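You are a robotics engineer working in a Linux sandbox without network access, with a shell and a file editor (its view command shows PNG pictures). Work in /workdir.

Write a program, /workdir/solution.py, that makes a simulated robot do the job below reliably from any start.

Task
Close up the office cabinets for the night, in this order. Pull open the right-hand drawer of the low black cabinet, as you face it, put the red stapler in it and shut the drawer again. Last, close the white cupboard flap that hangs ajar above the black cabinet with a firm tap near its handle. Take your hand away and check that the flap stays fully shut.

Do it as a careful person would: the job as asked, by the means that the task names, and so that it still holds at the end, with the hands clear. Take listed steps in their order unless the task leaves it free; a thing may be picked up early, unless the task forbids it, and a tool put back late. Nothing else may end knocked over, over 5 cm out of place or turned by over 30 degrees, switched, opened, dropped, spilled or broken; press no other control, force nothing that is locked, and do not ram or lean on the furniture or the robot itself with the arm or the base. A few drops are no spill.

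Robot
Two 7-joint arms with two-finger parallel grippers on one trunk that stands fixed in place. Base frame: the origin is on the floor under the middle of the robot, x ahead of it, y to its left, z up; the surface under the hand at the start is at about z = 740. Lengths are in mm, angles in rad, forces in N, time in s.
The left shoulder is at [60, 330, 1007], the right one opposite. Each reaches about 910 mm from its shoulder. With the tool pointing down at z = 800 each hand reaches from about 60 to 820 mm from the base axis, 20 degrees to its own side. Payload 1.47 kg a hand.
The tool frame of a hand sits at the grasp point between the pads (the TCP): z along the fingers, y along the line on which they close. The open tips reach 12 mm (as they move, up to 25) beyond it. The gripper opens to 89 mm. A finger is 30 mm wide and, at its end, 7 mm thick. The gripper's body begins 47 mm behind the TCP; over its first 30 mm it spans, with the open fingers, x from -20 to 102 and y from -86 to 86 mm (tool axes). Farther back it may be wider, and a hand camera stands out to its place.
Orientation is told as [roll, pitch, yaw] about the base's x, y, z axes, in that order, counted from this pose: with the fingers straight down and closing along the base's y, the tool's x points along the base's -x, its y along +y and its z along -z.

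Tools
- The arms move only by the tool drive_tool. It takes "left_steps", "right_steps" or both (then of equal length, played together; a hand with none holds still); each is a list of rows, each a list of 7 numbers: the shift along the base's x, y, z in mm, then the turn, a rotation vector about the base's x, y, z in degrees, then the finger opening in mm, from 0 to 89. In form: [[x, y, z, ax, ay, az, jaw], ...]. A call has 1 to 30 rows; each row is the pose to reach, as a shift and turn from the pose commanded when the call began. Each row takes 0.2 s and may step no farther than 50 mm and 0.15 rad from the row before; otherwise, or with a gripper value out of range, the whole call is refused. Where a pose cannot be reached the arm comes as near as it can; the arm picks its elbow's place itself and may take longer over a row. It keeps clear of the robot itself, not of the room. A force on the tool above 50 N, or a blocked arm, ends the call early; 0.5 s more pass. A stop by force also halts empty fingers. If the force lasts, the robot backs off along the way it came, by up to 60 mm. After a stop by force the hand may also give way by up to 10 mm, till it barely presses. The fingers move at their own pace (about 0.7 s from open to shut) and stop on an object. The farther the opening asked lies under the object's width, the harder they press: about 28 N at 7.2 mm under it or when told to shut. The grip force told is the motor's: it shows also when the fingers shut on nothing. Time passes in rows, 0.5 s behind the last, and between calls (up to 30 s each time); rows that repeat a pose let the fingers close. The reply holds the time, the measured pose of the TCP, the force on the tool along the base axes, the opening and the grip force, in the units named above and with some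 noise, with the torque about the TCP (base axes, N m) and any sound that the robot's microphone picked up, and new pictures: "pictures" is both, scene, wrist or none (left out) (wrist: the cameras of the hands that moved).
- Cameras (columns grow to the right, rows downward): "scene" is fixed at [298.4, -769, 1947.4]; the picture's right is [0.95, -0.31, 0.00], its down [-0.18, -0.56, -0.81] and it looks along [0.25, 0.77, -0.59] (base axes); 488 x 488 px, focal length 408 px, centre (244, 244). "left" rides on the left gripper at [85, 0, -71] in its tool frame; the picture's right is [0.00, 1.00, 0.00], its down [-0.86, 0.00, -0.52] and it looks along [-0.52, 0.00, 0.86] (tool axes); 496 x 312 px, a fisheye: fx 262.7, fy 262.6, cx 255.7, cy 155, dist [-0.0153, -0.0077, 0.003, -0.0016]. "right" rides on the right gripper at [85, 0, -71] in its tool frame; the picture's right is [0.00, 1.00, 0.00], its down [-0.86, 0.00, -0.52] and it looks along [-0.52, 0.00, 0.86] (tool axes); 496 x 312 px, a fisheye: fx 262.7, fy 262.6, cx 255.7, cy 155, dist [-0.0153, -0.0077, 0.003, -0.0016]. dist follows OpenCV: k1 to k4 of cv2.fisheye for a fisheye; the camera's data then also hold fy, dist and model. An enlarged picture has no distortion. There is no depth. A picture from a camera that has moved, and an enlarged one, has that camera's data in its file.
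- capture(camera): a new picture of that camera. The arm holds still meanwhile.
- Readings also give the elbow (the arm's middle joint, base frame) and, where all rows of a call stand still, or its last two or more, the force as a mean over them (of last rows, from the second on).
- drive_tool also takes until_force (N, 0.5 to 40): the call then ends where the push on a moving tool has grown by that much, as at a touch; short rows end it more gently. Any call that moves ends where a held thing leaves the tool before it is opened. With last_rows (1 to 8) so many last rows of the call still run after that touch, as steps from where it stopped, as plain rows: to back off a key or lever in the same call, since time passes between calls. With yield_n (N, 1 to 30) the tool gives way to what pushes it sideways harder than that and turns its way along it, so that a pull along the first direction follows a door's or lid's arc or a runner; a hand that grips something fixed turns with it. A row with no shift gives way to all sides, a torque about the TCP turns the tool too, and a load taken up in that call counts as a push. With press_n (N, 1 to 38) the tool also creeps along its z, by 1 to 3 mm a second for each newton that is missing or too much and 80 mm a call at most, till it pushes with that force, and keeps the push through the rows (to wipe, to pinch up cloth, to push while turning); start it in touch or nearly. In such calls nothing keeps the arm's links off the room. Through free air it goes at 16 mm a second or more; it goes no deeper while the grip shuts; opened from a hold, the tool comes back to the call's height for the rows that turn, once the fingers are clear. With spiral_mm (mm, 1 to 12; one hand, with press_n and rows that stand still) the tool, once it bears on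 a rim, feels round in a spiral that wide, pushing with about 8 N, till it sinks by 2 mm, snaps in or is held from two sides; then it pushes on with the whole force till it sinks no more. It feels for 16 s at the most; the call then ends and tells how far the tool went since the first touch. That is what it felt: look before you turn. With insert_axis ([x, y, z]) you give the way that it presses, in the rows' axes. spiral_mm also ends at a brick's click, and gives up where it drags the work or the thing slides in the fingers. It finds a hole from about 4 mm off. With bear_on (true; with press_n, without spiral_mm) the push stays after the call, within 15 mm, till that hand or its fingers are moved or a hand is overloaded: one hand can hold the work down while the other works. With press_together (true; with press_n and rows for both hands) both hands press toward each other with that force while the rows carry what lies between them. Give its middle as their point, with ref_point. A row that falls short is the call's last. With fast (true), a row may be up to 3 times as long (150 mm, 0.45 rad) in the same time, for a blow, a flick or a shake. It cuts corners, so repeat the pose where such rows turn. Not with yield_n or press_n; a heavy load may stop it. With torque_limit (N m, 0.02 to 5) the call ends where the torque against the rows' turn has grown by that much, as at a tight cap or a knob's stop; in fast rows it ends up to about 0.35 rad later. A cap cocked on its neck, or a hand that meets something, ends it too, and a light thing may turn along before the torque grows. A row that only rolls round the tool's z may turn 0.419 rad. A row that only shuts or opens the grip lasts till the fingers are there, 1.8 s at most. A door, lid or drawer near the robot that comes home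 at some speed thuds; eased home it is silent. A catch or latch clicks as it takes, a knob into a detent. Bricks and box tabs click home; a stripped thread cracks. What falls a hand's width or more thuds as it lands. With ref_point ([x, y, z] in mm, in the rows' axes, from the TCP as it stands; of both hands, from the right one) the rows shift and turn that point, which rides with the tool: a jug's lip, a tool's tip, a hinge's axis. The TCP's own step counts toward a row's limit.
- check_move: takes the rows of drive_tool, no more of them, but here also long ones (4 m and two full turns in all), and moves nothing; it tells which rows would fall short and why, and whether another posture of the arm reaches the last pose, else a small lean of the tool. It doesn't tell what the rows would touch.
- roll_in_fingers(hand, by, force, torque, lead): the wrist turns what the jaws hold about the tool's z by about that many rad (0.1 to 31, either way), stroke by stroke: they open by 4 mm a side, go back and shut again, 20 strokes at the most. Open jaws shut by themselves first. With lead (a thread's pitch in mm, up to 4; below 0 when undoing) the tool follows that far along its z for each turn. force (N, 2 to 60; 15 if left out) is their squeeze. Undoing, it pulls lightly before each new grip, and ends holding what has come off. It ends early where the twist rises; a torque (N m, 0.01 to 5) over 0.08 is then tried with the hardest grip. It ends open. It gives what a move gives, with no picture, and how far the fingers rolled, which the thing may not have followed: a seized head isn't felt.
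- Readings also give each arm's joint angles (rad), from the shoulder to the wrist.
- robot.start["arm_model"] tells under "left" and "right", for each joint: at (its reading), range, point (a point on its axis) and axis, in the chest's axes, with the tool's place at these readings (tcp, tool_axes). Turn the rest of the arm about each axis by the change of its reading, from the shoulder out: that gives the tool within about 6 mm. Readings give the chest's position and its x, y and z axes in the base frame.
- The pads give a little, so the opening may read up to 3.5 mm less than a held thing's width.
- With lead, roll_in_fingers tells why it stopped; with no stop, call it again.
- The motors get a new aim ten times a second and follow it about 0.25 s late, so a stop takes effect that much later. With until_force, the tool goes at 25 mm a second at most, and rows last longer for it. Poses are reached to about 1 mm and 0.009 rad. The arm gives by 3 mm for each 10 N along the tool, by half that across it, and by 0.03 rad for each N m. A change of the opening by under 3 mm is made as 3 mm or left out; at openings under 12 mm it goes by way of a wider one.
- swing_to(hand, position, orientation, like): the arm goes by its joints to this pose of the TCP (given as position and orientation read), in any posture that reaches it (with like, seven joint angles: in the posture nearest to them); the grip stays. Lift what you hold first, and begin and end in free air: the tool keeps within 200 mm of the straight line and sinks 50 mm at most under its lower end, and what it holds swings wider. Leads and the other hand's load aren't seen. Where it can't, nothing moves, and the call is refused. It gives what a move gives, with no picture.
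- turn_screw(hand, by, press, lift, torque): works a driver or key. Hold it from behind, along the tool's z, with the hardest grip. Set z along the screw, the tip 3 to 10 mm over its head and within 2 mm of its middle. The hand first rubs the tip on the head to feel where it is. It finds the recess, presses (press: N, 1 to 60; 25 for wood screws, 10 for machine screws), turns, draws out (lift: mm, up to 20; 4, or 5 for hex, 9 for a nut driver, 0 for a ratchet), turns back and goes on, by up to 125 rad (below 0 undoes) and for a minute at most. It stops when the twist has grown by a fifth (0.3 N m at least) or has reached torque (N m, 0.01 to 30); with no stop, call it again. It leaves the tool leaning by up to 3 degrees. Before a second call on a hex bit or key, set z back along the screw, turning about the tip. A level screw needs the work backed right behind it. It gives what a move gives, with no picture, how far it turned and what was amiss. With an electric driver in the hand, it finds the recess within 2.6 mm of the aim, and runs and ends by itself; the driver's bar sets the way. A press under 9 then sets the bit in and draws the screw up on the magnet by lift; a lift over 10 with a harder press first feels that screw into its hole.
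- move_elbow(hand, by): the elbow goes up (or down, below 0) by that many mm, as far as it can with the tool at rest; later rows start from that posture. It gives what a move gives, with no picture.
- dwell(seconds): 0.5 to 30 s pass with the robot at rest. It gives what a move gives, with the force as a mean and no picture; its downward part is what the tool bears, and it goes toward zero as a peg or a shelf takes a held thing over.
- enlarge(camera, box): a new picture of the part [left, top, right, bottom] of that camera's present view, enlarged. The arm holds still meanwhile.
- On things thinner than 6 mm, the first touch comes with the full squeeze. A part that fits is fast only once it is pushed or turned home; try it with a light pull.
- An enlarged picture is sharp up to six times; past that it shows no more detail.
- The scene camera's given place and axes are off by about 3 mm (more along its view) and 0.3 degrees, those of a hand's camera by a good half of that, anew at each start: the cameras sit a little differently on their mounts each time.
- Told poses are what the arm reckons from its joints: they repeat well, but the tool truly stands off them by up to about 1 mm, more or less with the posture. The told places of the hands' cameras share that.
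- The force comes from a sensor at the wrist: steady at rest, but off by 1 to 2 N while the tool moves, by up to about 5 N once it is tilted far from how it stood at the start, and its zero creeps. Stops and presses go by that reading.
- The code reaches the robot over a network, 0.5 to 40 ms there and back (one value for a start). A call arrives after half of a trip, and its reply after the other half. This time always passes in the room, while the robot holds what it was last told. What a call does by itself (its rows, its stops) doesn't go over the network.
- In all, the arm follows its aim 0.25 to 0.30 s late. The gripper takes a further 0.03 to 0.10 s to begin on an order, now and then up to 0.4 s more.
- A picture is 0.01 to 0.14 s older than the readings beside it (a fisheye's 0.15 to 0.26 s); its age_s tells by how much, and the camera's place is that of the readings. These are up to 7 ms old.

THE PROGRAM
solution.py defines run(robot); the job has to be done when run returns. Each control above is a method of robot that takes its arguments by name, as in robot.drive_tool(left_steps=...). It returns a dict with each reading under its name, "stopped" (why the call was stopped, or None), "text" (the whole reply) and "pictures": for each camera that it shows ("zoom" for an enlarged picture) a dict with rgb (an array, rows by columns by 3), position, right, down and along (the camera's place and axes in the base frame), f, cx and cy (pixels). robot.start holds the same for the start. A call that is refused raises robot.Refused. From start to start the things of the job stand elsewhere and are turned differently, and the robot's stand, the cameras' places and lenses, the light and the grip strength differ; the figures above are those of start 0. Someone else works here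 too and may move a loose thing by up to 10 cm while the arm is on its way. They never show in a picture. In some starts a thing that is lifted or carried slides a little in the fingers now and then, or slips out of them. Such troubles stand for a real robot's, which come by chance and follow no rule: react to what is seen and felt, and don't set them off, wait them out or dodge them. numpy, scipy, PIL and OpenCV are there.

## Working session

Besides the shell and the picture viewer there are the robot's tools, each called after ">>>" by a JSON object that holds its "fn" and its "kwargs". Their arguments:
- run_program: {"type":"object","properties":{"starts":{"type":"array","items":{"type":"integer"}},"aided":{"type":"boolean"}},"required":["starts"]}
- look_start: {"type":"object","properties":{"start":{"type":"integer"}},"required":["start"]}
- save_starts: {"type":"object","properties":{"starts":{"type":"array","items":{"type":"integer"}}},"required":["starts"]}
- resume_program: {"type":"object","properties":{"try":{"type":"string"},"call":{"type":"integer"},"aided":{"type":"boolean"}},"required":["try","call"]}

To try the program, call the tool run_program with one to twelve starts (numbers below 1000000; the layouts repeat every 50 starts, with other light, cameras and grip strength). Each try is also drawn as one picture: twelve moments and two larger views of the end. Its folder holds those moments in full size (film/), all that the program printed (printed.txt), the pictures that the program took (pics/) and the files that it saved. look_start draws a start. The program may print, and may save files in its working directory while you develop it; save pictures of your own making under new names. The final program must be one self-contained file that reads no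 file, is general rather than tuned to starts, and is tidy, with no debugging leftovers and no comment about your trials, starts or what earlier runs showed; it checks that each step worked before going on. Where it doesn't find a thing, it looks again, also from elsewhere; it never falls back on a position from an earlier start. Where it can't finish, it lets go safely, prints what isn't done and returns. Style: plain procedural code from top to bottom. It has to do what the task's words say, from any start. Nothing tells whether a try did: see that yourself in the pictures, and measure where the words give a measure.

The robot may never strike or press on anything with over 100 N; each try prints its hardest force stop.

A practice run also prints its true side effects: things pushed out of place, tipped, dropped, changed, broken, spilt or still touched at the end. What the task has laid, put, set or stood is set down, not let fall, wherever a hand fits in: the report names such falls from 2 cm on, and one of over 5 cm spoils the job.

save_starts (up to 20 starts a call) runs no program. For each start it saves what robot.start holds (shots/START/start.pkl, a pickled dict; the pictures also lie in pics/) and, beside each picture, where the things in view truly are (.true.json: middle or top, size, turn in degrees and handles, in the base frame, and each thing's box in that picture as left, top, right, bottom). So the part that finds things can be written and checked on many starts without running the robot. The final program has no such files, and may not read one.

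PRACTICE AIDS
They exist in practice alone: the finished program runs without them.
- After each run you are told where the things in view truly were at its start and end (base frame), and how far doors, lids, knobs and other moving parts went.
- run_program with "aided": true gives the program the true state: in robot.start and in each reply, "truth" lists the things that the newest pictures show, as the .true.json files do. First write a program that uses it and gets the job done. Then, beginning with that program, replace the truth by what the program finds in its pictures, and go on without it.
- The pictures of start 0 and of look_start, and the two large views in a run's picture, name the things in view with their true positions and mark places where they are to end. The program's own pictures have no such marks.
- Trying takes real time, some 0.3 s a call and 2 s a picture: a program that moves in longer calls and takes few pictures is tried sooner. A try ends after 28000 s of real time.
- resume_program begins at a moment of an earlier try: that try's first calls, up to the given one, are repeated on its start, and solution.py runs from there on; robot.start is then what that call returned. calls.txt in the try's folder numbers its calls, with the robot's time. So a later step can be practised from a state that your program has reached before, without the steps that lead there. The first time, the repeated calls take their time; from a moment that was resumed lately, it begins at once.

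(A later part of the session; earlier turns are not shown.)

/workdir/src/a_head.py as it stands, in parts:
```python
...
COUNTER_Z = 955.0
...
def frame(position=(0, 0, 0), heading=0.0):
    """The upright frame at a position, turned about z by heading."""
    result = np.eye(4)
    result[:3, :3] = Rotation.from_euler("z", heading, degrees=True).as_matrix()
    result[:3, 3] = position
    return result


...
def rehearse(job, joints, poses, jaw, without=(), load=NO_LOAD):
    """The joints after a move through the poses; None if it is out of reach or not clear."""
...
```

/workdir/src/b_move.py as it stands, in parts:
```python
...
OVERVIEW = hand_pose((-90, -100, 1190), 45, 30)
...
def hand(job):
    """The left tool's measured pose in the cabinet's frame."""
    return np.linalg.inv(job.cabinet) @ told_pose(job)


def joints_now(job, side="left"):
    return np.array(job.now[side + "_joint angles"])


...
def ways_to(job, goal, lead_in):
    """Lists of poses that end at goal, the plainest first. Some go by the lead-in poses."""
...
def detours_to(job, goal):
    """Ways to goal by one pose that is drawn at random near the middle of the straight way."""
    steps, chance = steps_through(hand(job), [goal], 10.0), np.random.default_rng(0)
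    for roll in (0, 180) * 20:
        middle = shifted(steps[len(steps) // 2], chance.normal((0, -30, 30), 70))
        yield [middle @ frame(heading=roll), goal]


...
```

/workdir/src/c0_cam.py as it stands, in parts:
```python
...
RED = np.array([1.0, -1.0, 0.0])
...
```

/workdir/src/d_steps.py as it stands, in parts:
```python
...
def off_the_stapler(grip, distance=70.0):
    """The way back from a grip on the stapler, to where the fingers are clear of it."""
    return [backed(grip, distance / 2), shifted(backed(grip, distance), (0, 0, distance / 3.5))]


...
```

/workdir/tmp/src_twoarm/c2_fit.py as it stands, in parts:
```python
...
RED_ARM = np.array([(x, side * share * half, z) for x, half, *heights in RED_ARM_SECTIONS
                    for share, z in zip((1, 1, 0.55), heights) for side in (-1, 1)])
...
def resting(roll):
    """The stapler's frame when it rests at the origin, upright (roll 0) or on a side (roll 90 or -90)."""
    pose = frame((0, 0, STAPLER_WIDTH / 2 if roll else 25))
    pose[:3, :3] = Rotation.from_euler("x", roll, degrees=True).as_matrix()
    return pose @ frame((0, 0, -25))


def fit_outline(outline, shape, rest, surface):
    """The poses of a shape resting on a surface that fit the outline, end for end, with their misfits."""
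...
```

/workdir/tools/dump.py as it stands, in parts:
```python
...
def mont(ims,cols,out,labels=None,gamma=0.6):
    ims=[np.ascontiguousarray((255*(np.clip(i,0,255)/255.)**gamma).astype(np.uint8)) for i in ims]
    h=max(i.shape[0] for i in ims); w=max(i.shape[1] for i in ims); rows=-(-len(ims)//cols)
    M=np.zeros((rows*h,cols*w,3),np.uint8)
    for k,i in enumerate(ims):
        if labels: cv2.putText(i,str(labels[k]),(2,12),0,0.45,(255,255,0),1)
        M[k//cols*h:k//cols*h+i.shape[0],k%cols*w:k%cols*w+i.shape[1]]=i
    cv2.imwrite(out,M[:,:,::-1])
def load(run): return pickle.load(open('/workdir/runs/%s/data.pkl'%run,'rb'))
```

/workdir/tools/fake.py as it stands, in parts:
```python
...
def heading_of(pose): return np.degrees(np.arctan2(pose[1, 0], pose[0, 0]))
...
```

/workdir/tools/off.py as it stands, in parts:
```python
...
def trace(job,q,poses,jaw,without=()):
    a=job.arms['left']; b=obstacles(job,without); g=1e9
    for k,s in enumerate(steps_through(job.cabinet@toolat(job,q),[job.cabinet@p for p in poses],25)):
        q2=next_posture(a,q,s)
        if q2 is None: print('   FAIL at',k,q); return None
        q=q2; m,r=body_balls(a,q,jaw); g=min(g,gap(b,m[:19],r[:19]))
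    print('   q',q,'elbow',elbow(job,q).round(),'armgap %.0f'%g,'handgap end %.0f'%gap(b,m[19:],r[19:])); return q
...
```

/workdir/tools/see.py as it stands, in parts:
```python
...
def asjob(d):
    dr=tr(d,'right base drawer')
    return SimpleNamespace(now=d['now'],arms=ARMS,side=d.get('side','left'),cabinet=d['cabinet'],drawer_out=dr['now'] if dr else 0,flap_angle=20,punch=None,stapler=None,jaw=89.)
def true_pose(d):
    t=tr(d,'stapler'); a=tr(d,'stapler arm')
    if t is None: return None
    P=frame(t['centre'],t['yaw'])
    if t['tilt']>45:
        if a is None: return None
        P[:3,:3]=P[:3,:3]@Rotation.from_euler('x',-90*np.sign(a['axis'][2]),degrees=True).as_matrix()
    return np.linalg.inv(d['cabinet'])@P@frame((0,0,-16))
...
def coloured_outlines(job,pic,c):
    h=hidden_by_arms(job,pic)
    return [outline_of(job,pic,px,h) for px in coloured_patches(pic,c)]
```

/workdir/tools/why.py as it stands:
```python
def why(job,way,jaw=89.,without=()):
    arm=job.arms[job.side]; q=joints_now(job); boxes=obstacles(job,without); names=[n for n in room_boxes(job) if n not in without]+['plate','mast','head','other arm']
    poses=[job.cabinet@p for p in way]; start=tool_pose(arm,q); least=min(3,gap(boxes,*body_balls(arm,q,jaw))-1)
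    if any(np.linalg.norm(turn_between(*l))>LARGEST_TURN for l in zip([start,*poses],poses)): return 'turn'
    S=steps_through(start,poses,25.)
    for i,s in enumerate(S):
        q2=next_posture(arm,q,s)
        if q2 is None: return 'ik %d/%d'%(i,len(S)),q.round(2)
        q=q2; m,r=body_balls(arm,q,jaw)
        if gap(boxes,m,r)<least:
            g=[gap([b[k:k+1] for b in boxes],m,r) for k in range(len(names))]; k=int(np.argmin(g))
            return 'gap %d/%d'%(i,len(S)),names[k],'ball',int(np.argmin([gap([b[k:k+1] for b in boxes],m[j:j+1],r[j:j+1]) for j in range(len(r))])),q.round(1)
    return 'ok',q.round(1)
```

>>> {"fn": "resume_program", "kwargs": {"try": "021_start64", "call": 32, "aided": true}}

```text
start 64: the program ran to its end; ended at 64 s after 19 calls; force stops 0; side effects: stapler arm is still touched; picture: runs/023_start64/film.png
truly, at the start (base frame, mm): right base drawer middle [864.0, 174.0, 841.0], slid to 0.0 (shut 0.0, open 374.0); stapler middle [822.0, 82.0, 971.0], turned -69.0 degrees; right cupboard flap middle [687.0, 285.0, 1580.0], turned to 20.0 degrees (shut 0.0, open 85.0); price list middle [544.0, 375.0, 959.0], turned 39.0 degrees; colour meter middle [442.0, -397.0, 855.0], turned -105.0 degrees; service log middle [283.0, 636.0, 961.0], turned 45.0 degrees; hole punch lever middle [710.0, 252.0, 1013.0], turned to -0.0 degrees (shut 0.0, open 16.0)
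truly, at the end (base frame, mm): right base drawer middle [655.0, -35.0, 841.0], slid to 295.5 (shut 0.0, open 374.0); stapler middle [752.0, 57.0, 976.0], turned -66.0 degrees; inside of the right base drawer top [700.0, 10.0, 812.0], turned -45.0 degrees; right cupboard flap middle [687.0, 285.0, 1580.0], turned to 20.0 degrees (shut 0.0, open 85.0); stapler arm middle [760.0, 60.0, 999.0], turned to 0.5 degrees (shut 0.0, open 9.0); hole punch middle [714.0, 262.0, 974.0], turned -25.0 degrees; sealed deionised water bottle middle [962.0, 0.0, 1110.0], turned -75.0 degrees; pencil middle [857.0, 11.0, 816.0], turned 38.0 degrees; sealed deionised water bottle middle [1011.0, -66.0, 1110.0], turned -65.0 degrees; receipts box middle [936.0, 366.0, 1006.0], turned -45.0 degrees; sealed deionised water bottle middle [1078.0, -116.0, 1110.0], turned -55.0 degrees; price list middle [544.0, 375.0, 959.0], turned 39.0 degrees; archive binder middle [817.0, 484.0, 1049.0], turned -45.0 degrees; mains cable spool middle [417.0, -785.0, 925.0], turned -135.0 degrees
truly, parts that move: right base drawer slides from 0 (shut) to 374 (open) mm: 0 at the start, 0 to 295.5 on the way, 295.5 at the end; right cupboard flap turns from 0 (shut) to 85 (open) degrees: 20 at the start, 20 to 20 on the way, 20 at the end; hole punch lever turns from 0 (shut) to 16 (open) degrees: -0 at the start, -0 to -0 on the way, -0 at the end; stapler arm turns from 0 (shut) to 9 (open) degrees: -0 at the start, -0 to 0.5 on the way, 0.5 at the end; middle base drawer slides from 0 (shut) to 374 (open) mm: 0 at the start, 0 to 0 on the way, 0 at the end; right base door turns from 0 (shut) to 100 (open) degrees: 0 at the start, 0 to 0 on the way, 0 at the end
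[[   0.69   -0.43    0.58   32.1 ]
 [  -0.51   -0.86   -0.04  112.29]
 [   0.52   -0.27   -0.81 1006.2 ]
 [   0.      0.      0.      1.  ]]
gripped t56.5 w 36.4 gf 26.0 (array([-16.,   8.,  31.]), 1, -69.0) (array([-2.,  0., 11.]), array([ 0.19,  0.96, -0.21])) 
lift t57.2 w 36.7 gf 1.3 (array([-24.,  15.,  45.]), 14, -67.0) (array([-11.,   2.,  28.]), array([ 0.33,  0.86, -0.38])) 
move t58.5 w 32.8 gf 22.6 (array([-23.,  16.,  45.]), 20, -66.0) (array([-12.,   2.,  27.]), array([ 0.39,  0.81, -0.45])) 
move t59.2 w 32.8 gf 23.5 (array([-22.,  16.,  45.]), 20, -66.0) (array([-11.,   2.,  28.]), array([ 0.38,  0.81, -0.45])) 
move t60.0 w 32.8 gf 23.1 (array([-22.,  16.,  45.]), 20, -66.0) (array([-11.,   2.,  28.]), array([ 0.39,  0.81, -0.45])) 
move t60.7 w 32.8 gf 22.7 (array([-22.,  17.,  45.]), 20, -66.0) (array([-11.,   2.,  28.]), array([ 0.39,  0.81, -0.45])) 
move t61.5 w 32.8 gf 22.5 (array([-22.,  17.,  45.]), 20, -66.0) (array([-11.,   2.,  28.]), array([ 0.39,  0.81, -0.45])) 
move t62.3 w 32.8 gf 22.7 (array([-22.,  17.,  45.]), 21, -66.0) (array([-12.,   2.,  28.]), array([ 0.39,  0.8 , -0.45])) 
move t63.0 w 32.8 gf 23.1 (array([-22.,  16.,  45.]), 21, -66.0) (array([-11.,   2.,  28.]), array([ 0.39,  0.8 , -0.45])) 
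move t63.8 w 32.8 gf 22.1 (array([-22.,  17.,  45.]), 21, -66.0) (array([-12.,   2.,  28.]), array([ 0.4 ,  0.79, -0.46]))
```

```bash
cd /workdir && python3 - <<'E'
import glob,re
for f in sorted(glob.glob('runs/01[4-9]*/trace.txt')):
    L=[l for l in open(f).read().split('\n')]
    P=[]
    for l in L:
        m=re.search(r"play l t(\d+) n\d+ \[\s*(\S+)\s+(\S+)\s+(\S+)\s*\].* w (\S+) q",l)
        if m: P.append((int(m[1]),float(m[4]),float(m[5]),'left the tool' in l))
    o=[]
    for i in range(1,len(P)):
        if P[i-1][2]>75 and 25<P[i][2]<45 and abs(P[i][1]-P[i-1][1])<4 and P[i][1]>960:
            j=i; s=[]
            while j<len(P) and P[j][2]<70: s.append(P[j]); j+=1
            o.append('h%.0f '%(s[0][1]-955)+' '.join('%.1f'%p[2] for p in s)+' end h%.0f'%(s[-1][1]-812)+(' SLIP' if any(p[3] for p in s) else ''))
    print(f.split('/')[1],' || '.join(o))
E
ls tmp | head -80
```

```text
014_start1 
014_start13 
014_start14 
014_start18 
014_start2 
014_start25 
014_start29 
014_start3 
014_start4 
014_start5 
014_start7 
014_start9 
015_start13 
015_start15 
015_start29 
015_start5 
015_start7 
015_start9 
016_start5 
017_start5 
018_start50 
018_start55 
018_start57 
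018_start59 
019_start50 h48 35.9 36.7 35.9 35.9 35.9 end h70
019_start51 h49 35.5 35.5 35.5 35.5 35.5 end h49
019_start52 h52 36.4 36.4 0.0 end h218 SLIP
019_start53 h48 36.0 36.0 36.0 36.0 36.0 end h50
019_start54 h47 35.2 35.2 35.2 35.2 35.2 end h47
019_start56 h48 35.5 35.5 end h191 || h48 35.8 35.8 35.8 35.8 35.8 end h48
019_start57 h55 38.1 38.1 35.3 0.0 end h108 SLIP
019_start58 h48 35.5 35.5 35.5 35.5 35.5 end h48
019_start60 
019_start61 h48 35.6 35.6 35.6 35.6 35.6 end h47
019_start62 h56 35.2 35.2 34.8 0.4 end h96 SLIP
019_start63 h55 36.3 36.3 0.0 end h220 SLIP
arms.pkl
e1.py
e2.py
e3.py
e4.py
e5.py
e6.py
e7.py
e8.py
e9.py
fallback_v1.py
g740.png
g955.png
gY221.png
gY30.png
garm1.png
garm2.png
gr.png
gside.png
gst.png
gstart.png
gtop.png
gtop38.png
items.pkl
m.png
shape.py
src_bak1
src_twoarm
t.py
t1.py
t10.py
t11.py
t12.py
t13.py
t2.py
t3.py
t4.py
t5.py
t6.py
t7.py
t8.py
t9.py
trace.txt
```

```bash
cd /workdir && sed -i 's/job.arms\[job.side\]/job.arms["left"]/' tools/why.py && cat > tmp/t.py <<'E'
import os; os.environ['SRC']='a_head b_move c0_cam c1_cab c2_fit d_steps'
exec(open('/workdir/tools/see.py').read()); exec(open('/workdir/tools/why.py').read())
D=load('019_start60')
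for i in (2,3):
    d=D[i]; job=asjob(d); pic=d['pic']; print('true',true_pose(d)[:3,3],heading_of(true_pose(d)))
    for o in coloured_outlines(job,pic,RED):
        print('cut',o.cut.mean())
        for roll in (0,90,-90):
            for m,p in fit_outline(o,RED_ARM,resting(roll),COUNTER_Z): print(roll,round(m,2),p[:3,3],round(heading_of(p)))
d=D[3]; job=asjob(d); job.stapler=d['stapler']; job.punch=frame((-172,164,955),20); job.posture=None
print(hand(job),joints_now(job))
up=off_the_stapler(hand(job))
q=rehearse(job,joints_now(job),up,80,('stapler',)); print(q)
T=job.cabinet@up[-1]; job.now=dict(job.now); job.now['left_joint angles']=q; job.now['left_position']=T[:3,3]
for w in ways_to(job,OVERVIEW,()): print(why(job,w))
import collections
print(collections.Counter(str(why(job,w)[:2])[:30] for w in detours_to(job,OVERVIEW)))
print(ARMS['left'].range)
mont([D[2]['pic']['rgb'],D[3]['pic']['rgb']],2,'/workdir/tmp/m.png')
E
python3 tmp/t.py; cat tools/fake.py
```

```text
true [ 45.54 124.2  955.  ] 135.8975011364675
cut 0.0
0 1.18 [ 46.65 126.86 955.  ] 136
0 0.88 [ 45.64 127.9  955.  ] -28
90 4.45 [ 29.3  110.92 974.  ] 137
90 4.46 [ 84.78 178.83 974.  ] -43
-90 4.52 [ 79.6 182.4 974. ] 153
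-90 4.37 [ 34.63 107.27 974.  ] -28
true [ 45.54 124.2  955.  ] 135.8975011364675
cut 0.0
0 1.06 [ 46.32 123.04 955.  ] 136
0 1.74 [ 47.01 122.19 955.  ] -38
90 10.83 [ 19.52  95.55 974.  ] 132
90 10.47 [ 82.66 157.57 974.  ] -49
-90 10.56 [ 77.82 161.88 974.  ] 146
-90 10.78 [ 24.21  91.32 974.  ] -34
[[   0.58   -0.47    0.67   -6.92]
 [  -0.61   -0.79   -0.03  129.38]
 [   0.54   -0.39   -0.74 1080.2 ]
 [   0.      0.      0.      1.  ]] [ 0.16  0.68  0.03  1.02  0.53  0.88 -1.5 ]
[ 0.11  0.54  0.01  1.06  0.53  1.01 -1.49]
('gap 0/17', 'flap', 'ball', 17, array([ 0.1,  0.4,  0. ,  1.2,  0.5,  0.9, -1.4]))
('gap 1/18', 'flap', 'ball', 17, array([ 0.1,  0.4,  0. ,  1.2,  0.5,  0.9, -1.4]))
('gap 1/19', 'flap', 'ball', 17, array([ 0.1,  0.4,  0. ,  1.2,  0.5,  0.9, -1.4]))
('gap 1/19', 'flap', 'ball', 17, array([ 0.1,  0.4,  0. ,  1.2,  0.5,  0.9, -1.4]))
('gap 0/29', 'flap', 'ball', 17, array([ 0.1,  0.5,  0. ,  1.1,  0.5,  1. , -1.4]))
turn
Counter({"('gap 0/63', 'flap')": 20, "('gap 0/17', 'flap')": 12, "('gap 0/19', 'flap')": 5, "('gap 0/18', 'flap')": 2, "('gap 0/20', 'flap')": 1})
[[-3.05  3.05]
 [-2.02  2.06]
 [-3.05  3.05]
 [-0.05  3.16]
 [-3.05  3.05]
 [-1.66  3.11]
 [-3.05  3.05]]
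# kinematic stand-in for the robot, to test the planning offline
import sys,pickle,time,os,numpy as np
from multiprocessing import Pool
for f in('a_head','b_move','c0_cam','c1_cab','c2_fit','d_steps'): exec(open('/workdir/src/%s.py'%f).read())
np.set_printoptions(precision=2,suppress=True,linewidth=170)
STANDS={'A':((718,28),-45),'B':((754,-7),-45),'C':((683,-7),-45),'D':((438,528),0),'E':((438,478),0)}
st=pickle.load(open('/workdir/shots/0/start.pkl','rb'))
def heading_of(pose): return np.degrees(np.arctan2(pose[1, 0], pose[0, 0]))
def setq(job,side,q):
    a=job.arms[side]; T=joint_moves(a.axes,a.points,q)[-1]@a.tool
    job.now={**job.now,side+'_joint angles':q,side+'_position':T[:3,3],side+'_orientation':Rotation.from_matrix(T[:3,:3]@TOOL_AT_ZERO).as_euler('xyz'),'stopped':None}
def play(job,side,steps,jaw,**o):
    q=joints_now(job,side); W=job.W
    global JOINT_MARGIN,LEAST_ELBOW_BEND
    keep=JOINT_MARGIN,LEAST_ELBOW_BEND; JOINT_MARGIN,LEAST_ELBOW_BEND=0,0.5
    stopped=None
    try:
      for s in steps_through(told_pose(job,side),steps,25 if 'until_force' not in o else 4):
        if side==job.side:
            h=np.linalg.inv(job.cabinet)@s
            if W.held is not None and 'until_force' in o:
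                P=h@W.held; z=carry(P,(0,0,25))[2]-(25 if P[2,2]>.5 else 19)
                if z<(DRAWER_FLOOR_Z if P[1,3]<15 else COUNTER_Z): stopped='touch'; break
            if W.bar and h[1,3]>0: stopped='touch'; break
        q=next_posture(job.arms[side],q,s)
        if q is None: raise Trouble('FAKE: fell short')
        setq(job,side,q)
    finally: JOINT_MARGIN,LEAST_ELBOW_BEND=keep
    if side==job.side:
        h=hand(job); w=jaw
        if o.get('fast'): W.flap=0
        if W.held is not None: W.stapler=h@W.held
        if W.bar: W.out=max(0,-h[1,3]-8)
        if jaw>0:
            if W.held is not None: W.stapler=frame((*W.stapler[:2,3],0),heading_of(W.stapler))@frame((0,0,DRAWER_FLOOR_Z if W.stapler[1,3]<15 else COUNTER_Z))@frame((0,0,resting(W.roll)[2,3]))@shifted(resting(W.roll),-resting(W.roll)[:3,3])
            W.held=None; W.bar=False
        elif abs(h[2,3]-HANDLE_Z)<10 and abs(h[1,3]+W.out)<20 and W.held is None: W.bar=True; w=11
        elif W.held is not None or np.linalg.norm(h[:3,3]-carry(W.stapler,(0,0,40)))<85:
            if W.held is None: W.grips.append((side,h,W.stapler))
            W.held=np.linalg.inv(h)@W.stapler; w=36
        job.now[side+'_grip_width']=w; W.qs.append(q)
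    return stopped
def go(job,p):
    for _ in pictures_from(job,p): return
    raise Trouble('no way to view')
def look(job): return None
def find_stapler(job): go_to_overview(job); job.stapler=job.W.stapler
def stapler_stayed(job,tolerance=0): job.stapler=job.W.stapler; return True
def measure_drawer(job): go(job,shifted(OVERVIEW,(0,-job.drawer_out*0.7,0))); job.drawer_out=job.W.out
def measure_flap(job): go(job,FLAP_VIEW); job.flap_angle=job.W.flap
def mk(stand,sp):
    (x,y),a=stand; roll=sp[3] if len(sp)>3 else 0
    job=SimpleNamespace(now=dict(st),side='left',arms={h:upright_arm(st,h) for h in('left','right')},cabinet=frame((x,y,0),a),drawer_out=0,flap_angle=20,punch=frame((-168,162,955),20),stapler=frame((sp[0],sp[1],955),sp[2])@resting(roll),jaw=89.,posture=None,robot=SimpleNamespace())
    job.robot.dwell=lambda seconds: job.now
    job.robot.Refused=KeyError
    def swing_to(hand,position,orientation,like): setq(job,'left',np.array(like)); return job.now
    job.robot.swing_to=swing_to
    job.W=SimpleNamespace(held=None,bar=False,out=0,flap=20,stapler=job.stapler,grips=[],qs=[],roll=roll)
    return job
def describe(job):
    return [(s[0],'lean%.0f'%np.degrees(np.arcsin(abs(h[2,1]))),'pitch%.0f'%np.degrees(np.arcsin(-h[2,2])),'x%.0f'%(np.linalg.inv(P)@h)[0,3]) for s,h,P in job.W.grips]
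def one(arg):
    name,stand,sp=arg; job=mk(stand,sp); t=time.time()
    try:
        park_right_arm(job); go_to_overview(job); open_drawer(job); put_stapler_away(job); shut_drawer(job); tap_flap_shut(job); r='ok'
    except Trouble as e: r=str(e)
    return name,tuple(np.round(sp).astype(int).tolist()),r,round(time.time()-t),describe(job)
def only_stapler(arg):
    name,stand,sp=arg; job=mk(stand,sp); t=time.time()
    try:
        park_right_arm(job); go_to_overview(job); job.drawer_out=job.W.out=296; put_stapler_away(job); r='ok'
    except Trouble as e: r=str(e)
    return name,tuple(np.round(sp).astype(int).tolist()),r,round(time.time()-t),describe(job)
def known():
    import json,glob
    out=[]
    for k in range(30):
        T=[t for f in glob.glob('/workdir/shots/%d/**/*scene*.true.json'%k,recursive=True) for t in json.load(open(f))['things']]
        dr=[t for t in T if t['name']=='right base drawer'][0]; s=[t for t in T if t['name']=='stapler'][0]
        n=np.array(dr['axis']); o=np.array(dr['handles'][0]); a=np.degrees(np.arctan2(n[0],-n[1]))
        p=np.linalg.inv(frame((o[0],o[1],0),a))@frame(s['centre'],s['yaw'])
        out.append((k,((o[0],o[1]),a),(p[0,3],p[1,3],heading_of(p))))
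    return out
def letter(stand): return min(STANDS,key=lambda k:np.hypot(*np.subtract(STANDS[k][0],stand[0])))
def free(sp,margin=8):
    job=mk(STANDS['A'],sp); R=room_boxes(job)
    B=packed([R[k] for k in('punch','wall','archive','papers')]+[(frame((192,153,955)),(-25,25,-25,25,0,300))])
    pts=carry(job.stapler,[(x,y,10) for x in np.linspace(-75,75,11) for y in(-19,19)])
    return gap(B,pts,np.zeros(len(pts)))>margin and pts[:,1].min()>15 and np.hypot(*(pts[:,:2]-(192,153)).T).min()>35+margin
def moved(n,seed=0):
    rng=np.random.default_rng(seed); K=known(); out=[]
    while len(out)<n:
        k,stand,sp=K[len(out)%30]; r=rng.uniform(45,100); a=rng.uniform(0,2*np.pi); q=(sp[0]+r*np.cos(a),sp[1]+r*np.sin(a),sp[2]+rng.uniform(-30,30))
        if free(q): out.append(('%d%s'%(k,letter(stand)),stand,q))
    return out
def fallen(n,seed=0):
    rng=np.random.default_rng(seed); K=known(); out=[]
    while len(out)<n:
        k,stand,sp=K[len(out)%30]; f=rng.uniform(0,1); q=(sp[0]*(.6+.4*f)+rng.normal(0,12),45+(sp[1]-45)*f+rng.normal(0,12),sp[2]+rng.uniform(-15,15),rng.choice([90,-90]))
        if free(q,0): out.append(('%d%s'%(k,letter(stand)),stand,q))
    return out
if __name__=='__main__':
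    mode=sys.argv[1]; n=int(sys.argv[2]) if len(sys.argv)>2 else 30
    f,L={'known':lambda:(one,known()),'moved':lambda:(only_stapler,moved(n)),'fallen':lambda:(only_stapler,fallen(n))}[mode]()
    with Pool() as P: R=P.map(f,L,1)
    for r in R:
        if r[2]!='ok' or r[4][0][0]=='r' or len(sys.argv)>3: print(r)
    print(mode,sum(r[2]=='ok' for r in R),'of',len(R),'max time',max(r[3] for r in R))
```

View /workdir/tmp/m.png

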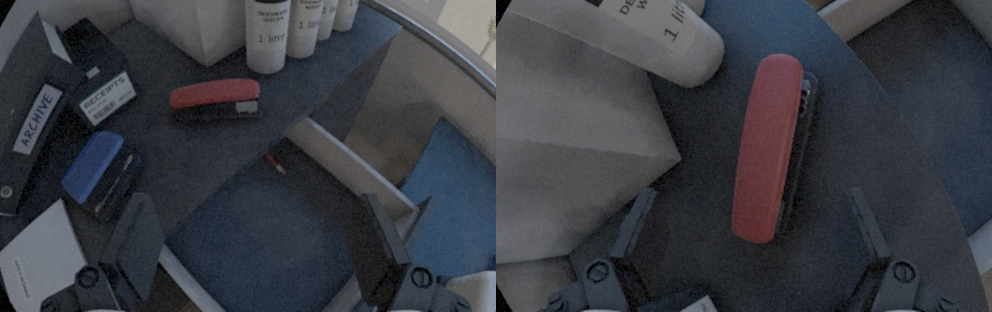

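```bash
cd /workdir && sed -n 14,32p runs/019_start56/trace.txt | cut -c1-210; echo; grep -n -A22 "find_stapler #7" runs/019_start53/trace.txt | cut -c1-260
```

```text
   play l t41 n1 [ -90.  -99. 1191.] miss 2 F [-0.4 -0.3  0.4] T [-0.01  0.01 -0.03] w 89.0 q [ 1.  -0.1 -0.3  1.9 -1.1  0.7  1.3]   
find_stapler #2  ('[  8. 168. 955.] h58 r0', 'punch', '[-166.  165.  955.] h20 r0') TRUE stapler [  8. 172. 955.] h59 r0 tilt 0; handle [   2. -295.  858.] out 297.0; flap 20.0
   play l t46 n7 [ -12.  131. 1081.] miss 1 F [-0.3 -0.3  0.4] T [-0.01 -0.02 -0.02] w 80.0 q [ 0.5  0.7 -0.3  0.9 -0.2  1.   0.6]   
stapler_stayed #3 True [ 10. 171. 955.] h59 r0 TRUE stapler [  8. 172. 955.] h59 r0 tilt 0; handle [   2. -295.  858.] out 297.0; flap 20.0
   play l t50 n2 [   0.  152. 1029.] miss 2 F [-0.2 -0.2  0.3] T [ 0.   -0.02 -0.02] w 80.0 q [ 0.5  0.9 -0.3  0.9 -0.2  0.9  0.6] {'until_force': 4}  
stapler_stayed #4 True [ 10. 171. 955.] h59 r0 TRUE stapler [  8. 172. 955.] h59 r0 tilt 0; handle [   2. -295.  858.] out 297.0; flap 20.0
   play l t53 n1 [   8.  170. 1002.] miss 1 F [-0.2 -0.2  0.4] T [-0.01 -0.01 -0.02] w 80.0 q [ 0.4  1.  -0.3  0.8 -0.1  0.9  0.6] {'until_force': 4}  
stapler_stayed #5 True [ 10. 172. 955.] h59 r0 TRUE stapler [  8. 172. 955.] h59 r0 tilt 0; handle [   2. -295.  858.] out 297.0; flap 20.0
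   play l t56 n3 [   9.  171. 1003.] miss 1 F [-1.4 -0.7  0.7] T [-0.03  0.08 -0.01] w 35.5 q [ 0.4  1.  -0.3  0.7 -0.1  0.9  0.6]   
stapler_stayed #6 True [ 11. 172. 955.] h59 r0 TRUE stapler [  9. 172. 955.] h59 r0 tilt 1; handle [   2. -295.  858.] out 297.0; flap 20.0
   play l t58 n18 [   9.  170. 1003.] miss 176 F [0.5 0.8 1.3] T [-0.08  0.04 -0.03] w 35.5 q [ 0.4  1.  -0.3  0.8 -0.1  0.9  0.6] {'until_force': 4} stopped in row 2 (left hand): the force on the tool changed 
   play l t59 n3 [   9.  170. 1002.] miss 0 F [-0.2 -0.1  0.4] T [-0.03  0.02 -0.01] w 79.7 q [ 0.4  1.  -0.3  0.8 -0.1  0.9  0.6]   
   play l t61 n3 [ -10.  134. 1078.] miss 1 F [-0.2 -0.4  0.5] T [ 0.   -0.01 -0.02] w 79.7 q [ 0.5  0.8 -0.3  0.9 -0.2  1.   0.6]   
   play l t64 n7 [ -91. -100. 1190.] miss 1 F [-0.4 -0.4  0.5] T [ 0.    0.01 -0.02] w 89.0 q [ 1.  -0.1 -0.4  1.9 -1.1  0.7  1.3]   
   play l t65 n1 [ -90. -100. 1190.] miss 1 F [-0.4 -0.3  0.4] T [-0.01  0.02 -0.03] w 89.0 q [ 1.  -0.1 -0.4  1.9 -1.1  0.7  1.3]   
find_stapler #7  ('[ 10. 168. 955.] h59 r0', 'punch', '[-166.  165.  955.] h20 r0') TRUE stapler [  9. 172. 955.] h59 r0 tilt 0; handle [   2. -295.  858.] out 297.0; flap 20.0
   play l t69 n7 [ -16.  135. 1082.] miss 2 F [-0.3 -0.4  0.4] T [ 0.01 -0.03  0.  ] w 79.7 q [ 0.5  0.7 -0.3  1.1 -0.1  0.9  0.6]   
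stapler_stayed #8 True [ 10. 171. 955.] h59 r0 TRUE stapler [  9. 172. 955.] h59 r0 tilt 0; handle [   2. -295.  858.] out 297.0; flap 20.0
   play l t74 n2 [  -3.  155. 1030.] miss 2 F [-0.4 -0.3  0.2] T [-0.02 -0.04 -0.02] w 79.7 q [ 0.5  0.8 -0.3  1.  -0.1  0.8  0.6] {'until_force': 4}  

32:find_stapler #7  ('[  -0. -102.  812.] h-148 r0', 'punch', '[-165.  164.  955.] h19 r0') TRUE stapler [   2. -104.  812.] h-148 r0 tilt 0; handle [  -5. -296.  858.] out 296.0; flap 20.0
33-   play l t76 n12 [ -77. -344.  878.] miss 1 F [ 0.1 -0.  -0.4] T [-0.02 -0.07  0.02] w 38.4 q [ 1.4  0.8 -0.2  1.5 -1.2  1.2  0.6]   
34-   play l t79 n2 [ -54. -302.  860.] miss 1 F [ 0.1  0.1 -0.5] T [-0.01 -0.08  0.02] w 38.4 q [ 1.3  0.9 -0.2  1.4 -1.2  1.1  0.7] {'until_force': 8}  
35-   play l t81 n3 [ -54. -302.  861.] miss 1 F [1.5 2.2 1.1] T [-0.61 -0.79  0.16] w 13.6 q [ 1.3  0.9 -0.2  1.4 -1.2  1.2  0.7] {'yield_n': 4}  
36-   play l t93 n21 [-49. -28. 861.] miss 37 F [ 1.2  3.7 -0.6] T [-0.58 -0.65  0.41] w 12.5 q [ 1.   0.8 -0.4  1.6 -1.6  0.7  0.9] {'until_force': 12} stopped in row 20 (left hand): the force on the tool changed by as much as was asked; the commanded  
37-   play l t94 n3 [-48. -30. 862.] miss 3 F [ 0.1  0.2 -0.6] T [-0.02 -0.08  0.  ] w 38.1 q [ 1.   0.8 -0.4  1.6 -1.6  0.7  0.9]   
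38-   play l t96 n7 [-131.  -67. 1041.] miss 1 F [ 0.1 -0.  -0.4] T [-0.01 -0.08  0.02] w 38.1 q [ 1.1  0.2 -0.4  2.  -1.5  0.8  0.6]   
39-   play l t99 n11 [ -90. -115. 1189.] miss 1 F [ 0.2  0.3 -0.6] T [-0.03 -0.07  0.  ] w 88.8 q [ 1.1  0.1 -0.4  1.7 -1.   0.7  1.3]   
40-measure_drawer #8  22.3 TRUE stapler [  8. 170. 812.] h-148 r0 tilt 0; handle [  2. -22. 858.] out 22.3; flap 20.0
41-   play l t103 n11 [-69. -75. 878.] miss 0 F [ 0.2  0.3 -0.7] T [ 0.01 -0.07  0.03] w 38.1 q [ 1.1  0.8 -0.4  1.6 -1.3  0.9  0.7]   
42-   play l t106 n2 [-53. -30. 861.] miss 0 F [ 0.3  0.1 -0.4] T [ 0.   -0.05  0.06] w 38.1 q [ 1.   0.9 -0.4  1.5 -1.3  0.8  0.7] {'until_force': 8}  
43-   play l t107 n3 [-53. -30. 862.] miss 1 F [-1.1 -0.3  1.4] T [-0.52 -0.59  0.35] w 11.5 q [ 1.   0.9 -0.4  1.5 -1.3  0.8  0.7] {'yield_n': 4}  
44-   play l t110 n3 [-52.  -8. 862.] miss 15 F [-1.2 -1.2  2.3] T [-0.53 -0.54  0.54] w 10.9 q [ 1.   0.9 -0.5  1.5 -1.3  0.8  0.7] {'until_force': 12} stopped in row 3 (left hand): the force on the tool changed by as much as was asked; the commanded p ['hear
45-   play l t111 n3 [-53.  -8. 861.] miss 1 F [ 0.1  0.3 -0.4] T [-0.01 -0.05  0.03] w 37.6 q [ 1.   0.9 -0.5  1.5 -1.3  0.8  0.7]   
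46-   play l t113 n7 [-128.  -48. 1041.] miss 1 F [ 0.2  0.4 -0.4] T [-0.01 -0.05  0.02] w 37.6 q [ 1.2  0.3 -0.5  1.8 -1.3  1.   0.5]   
47-   play l t116 n11 [ -89. -100. 1191.] miss 1 F [ 0.4  0.2 -0.6] T [-0.02 -0.06  0.02] w 88.8 q [ 1.1  0.1 -0.4  1.7 -1.   0.7  1.3]   
48-measure_drawer #9  0.4 TRUE stapler [  8. 192. 812.] h-148 r0 tilt 0; handle [  2.   0. 858.] out 0.0; flap 20.0
49-   play l t120 n11 [-400.  -30. 1490.] miss 0 F [0.1 0.2 0.1] T [-0.04 -0.01  0.01] w 88.8 q [ 1.1 -0.5 -0.1  1.7 -1.6  1.6  1.3]   
50-joint_width #10 0.016833575800239364  TRUE stapler [  8. 192. 812.] h-148 r0 tilt 0; handle [  2.   0. 858.] out 0.0; flap 20.0
51-measure_flap #10  19.0 TRUE stapler [  8. 192. 812.] h-148 r0 tilt 0; handle [  2.   0. 858.] out 0.0; flap 20.0
52-   play l t123 n6 [-219.   72. 1495.] miss 1 F [-0.3  0.6  0.5] T [-0.06  0.01 -0.03] w 0.0 q [ 0.9  0.2 -0.4  1.  -1.3  1.2  1.2]   
53-   play l t125 n7 [-219.   73. 1494.] miss 1 F [-0.3  0.4 -0.2] T [-0.02 -0.04 -0.04] w 0.0 q [ 0.9  0.2 -0.4  1.  -1.3  1.2  1.2] {'fast': True}  
54-   play l t129 n6 [-399.  -31. 1489.] miss 2 F [ 0.4  0.3 -0.1] T [-0.04 -0.02  0.07] w 88.8 q [ 1.1 -0.5 -0.1  1.7 -1.6  1.6  1.3]   
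```

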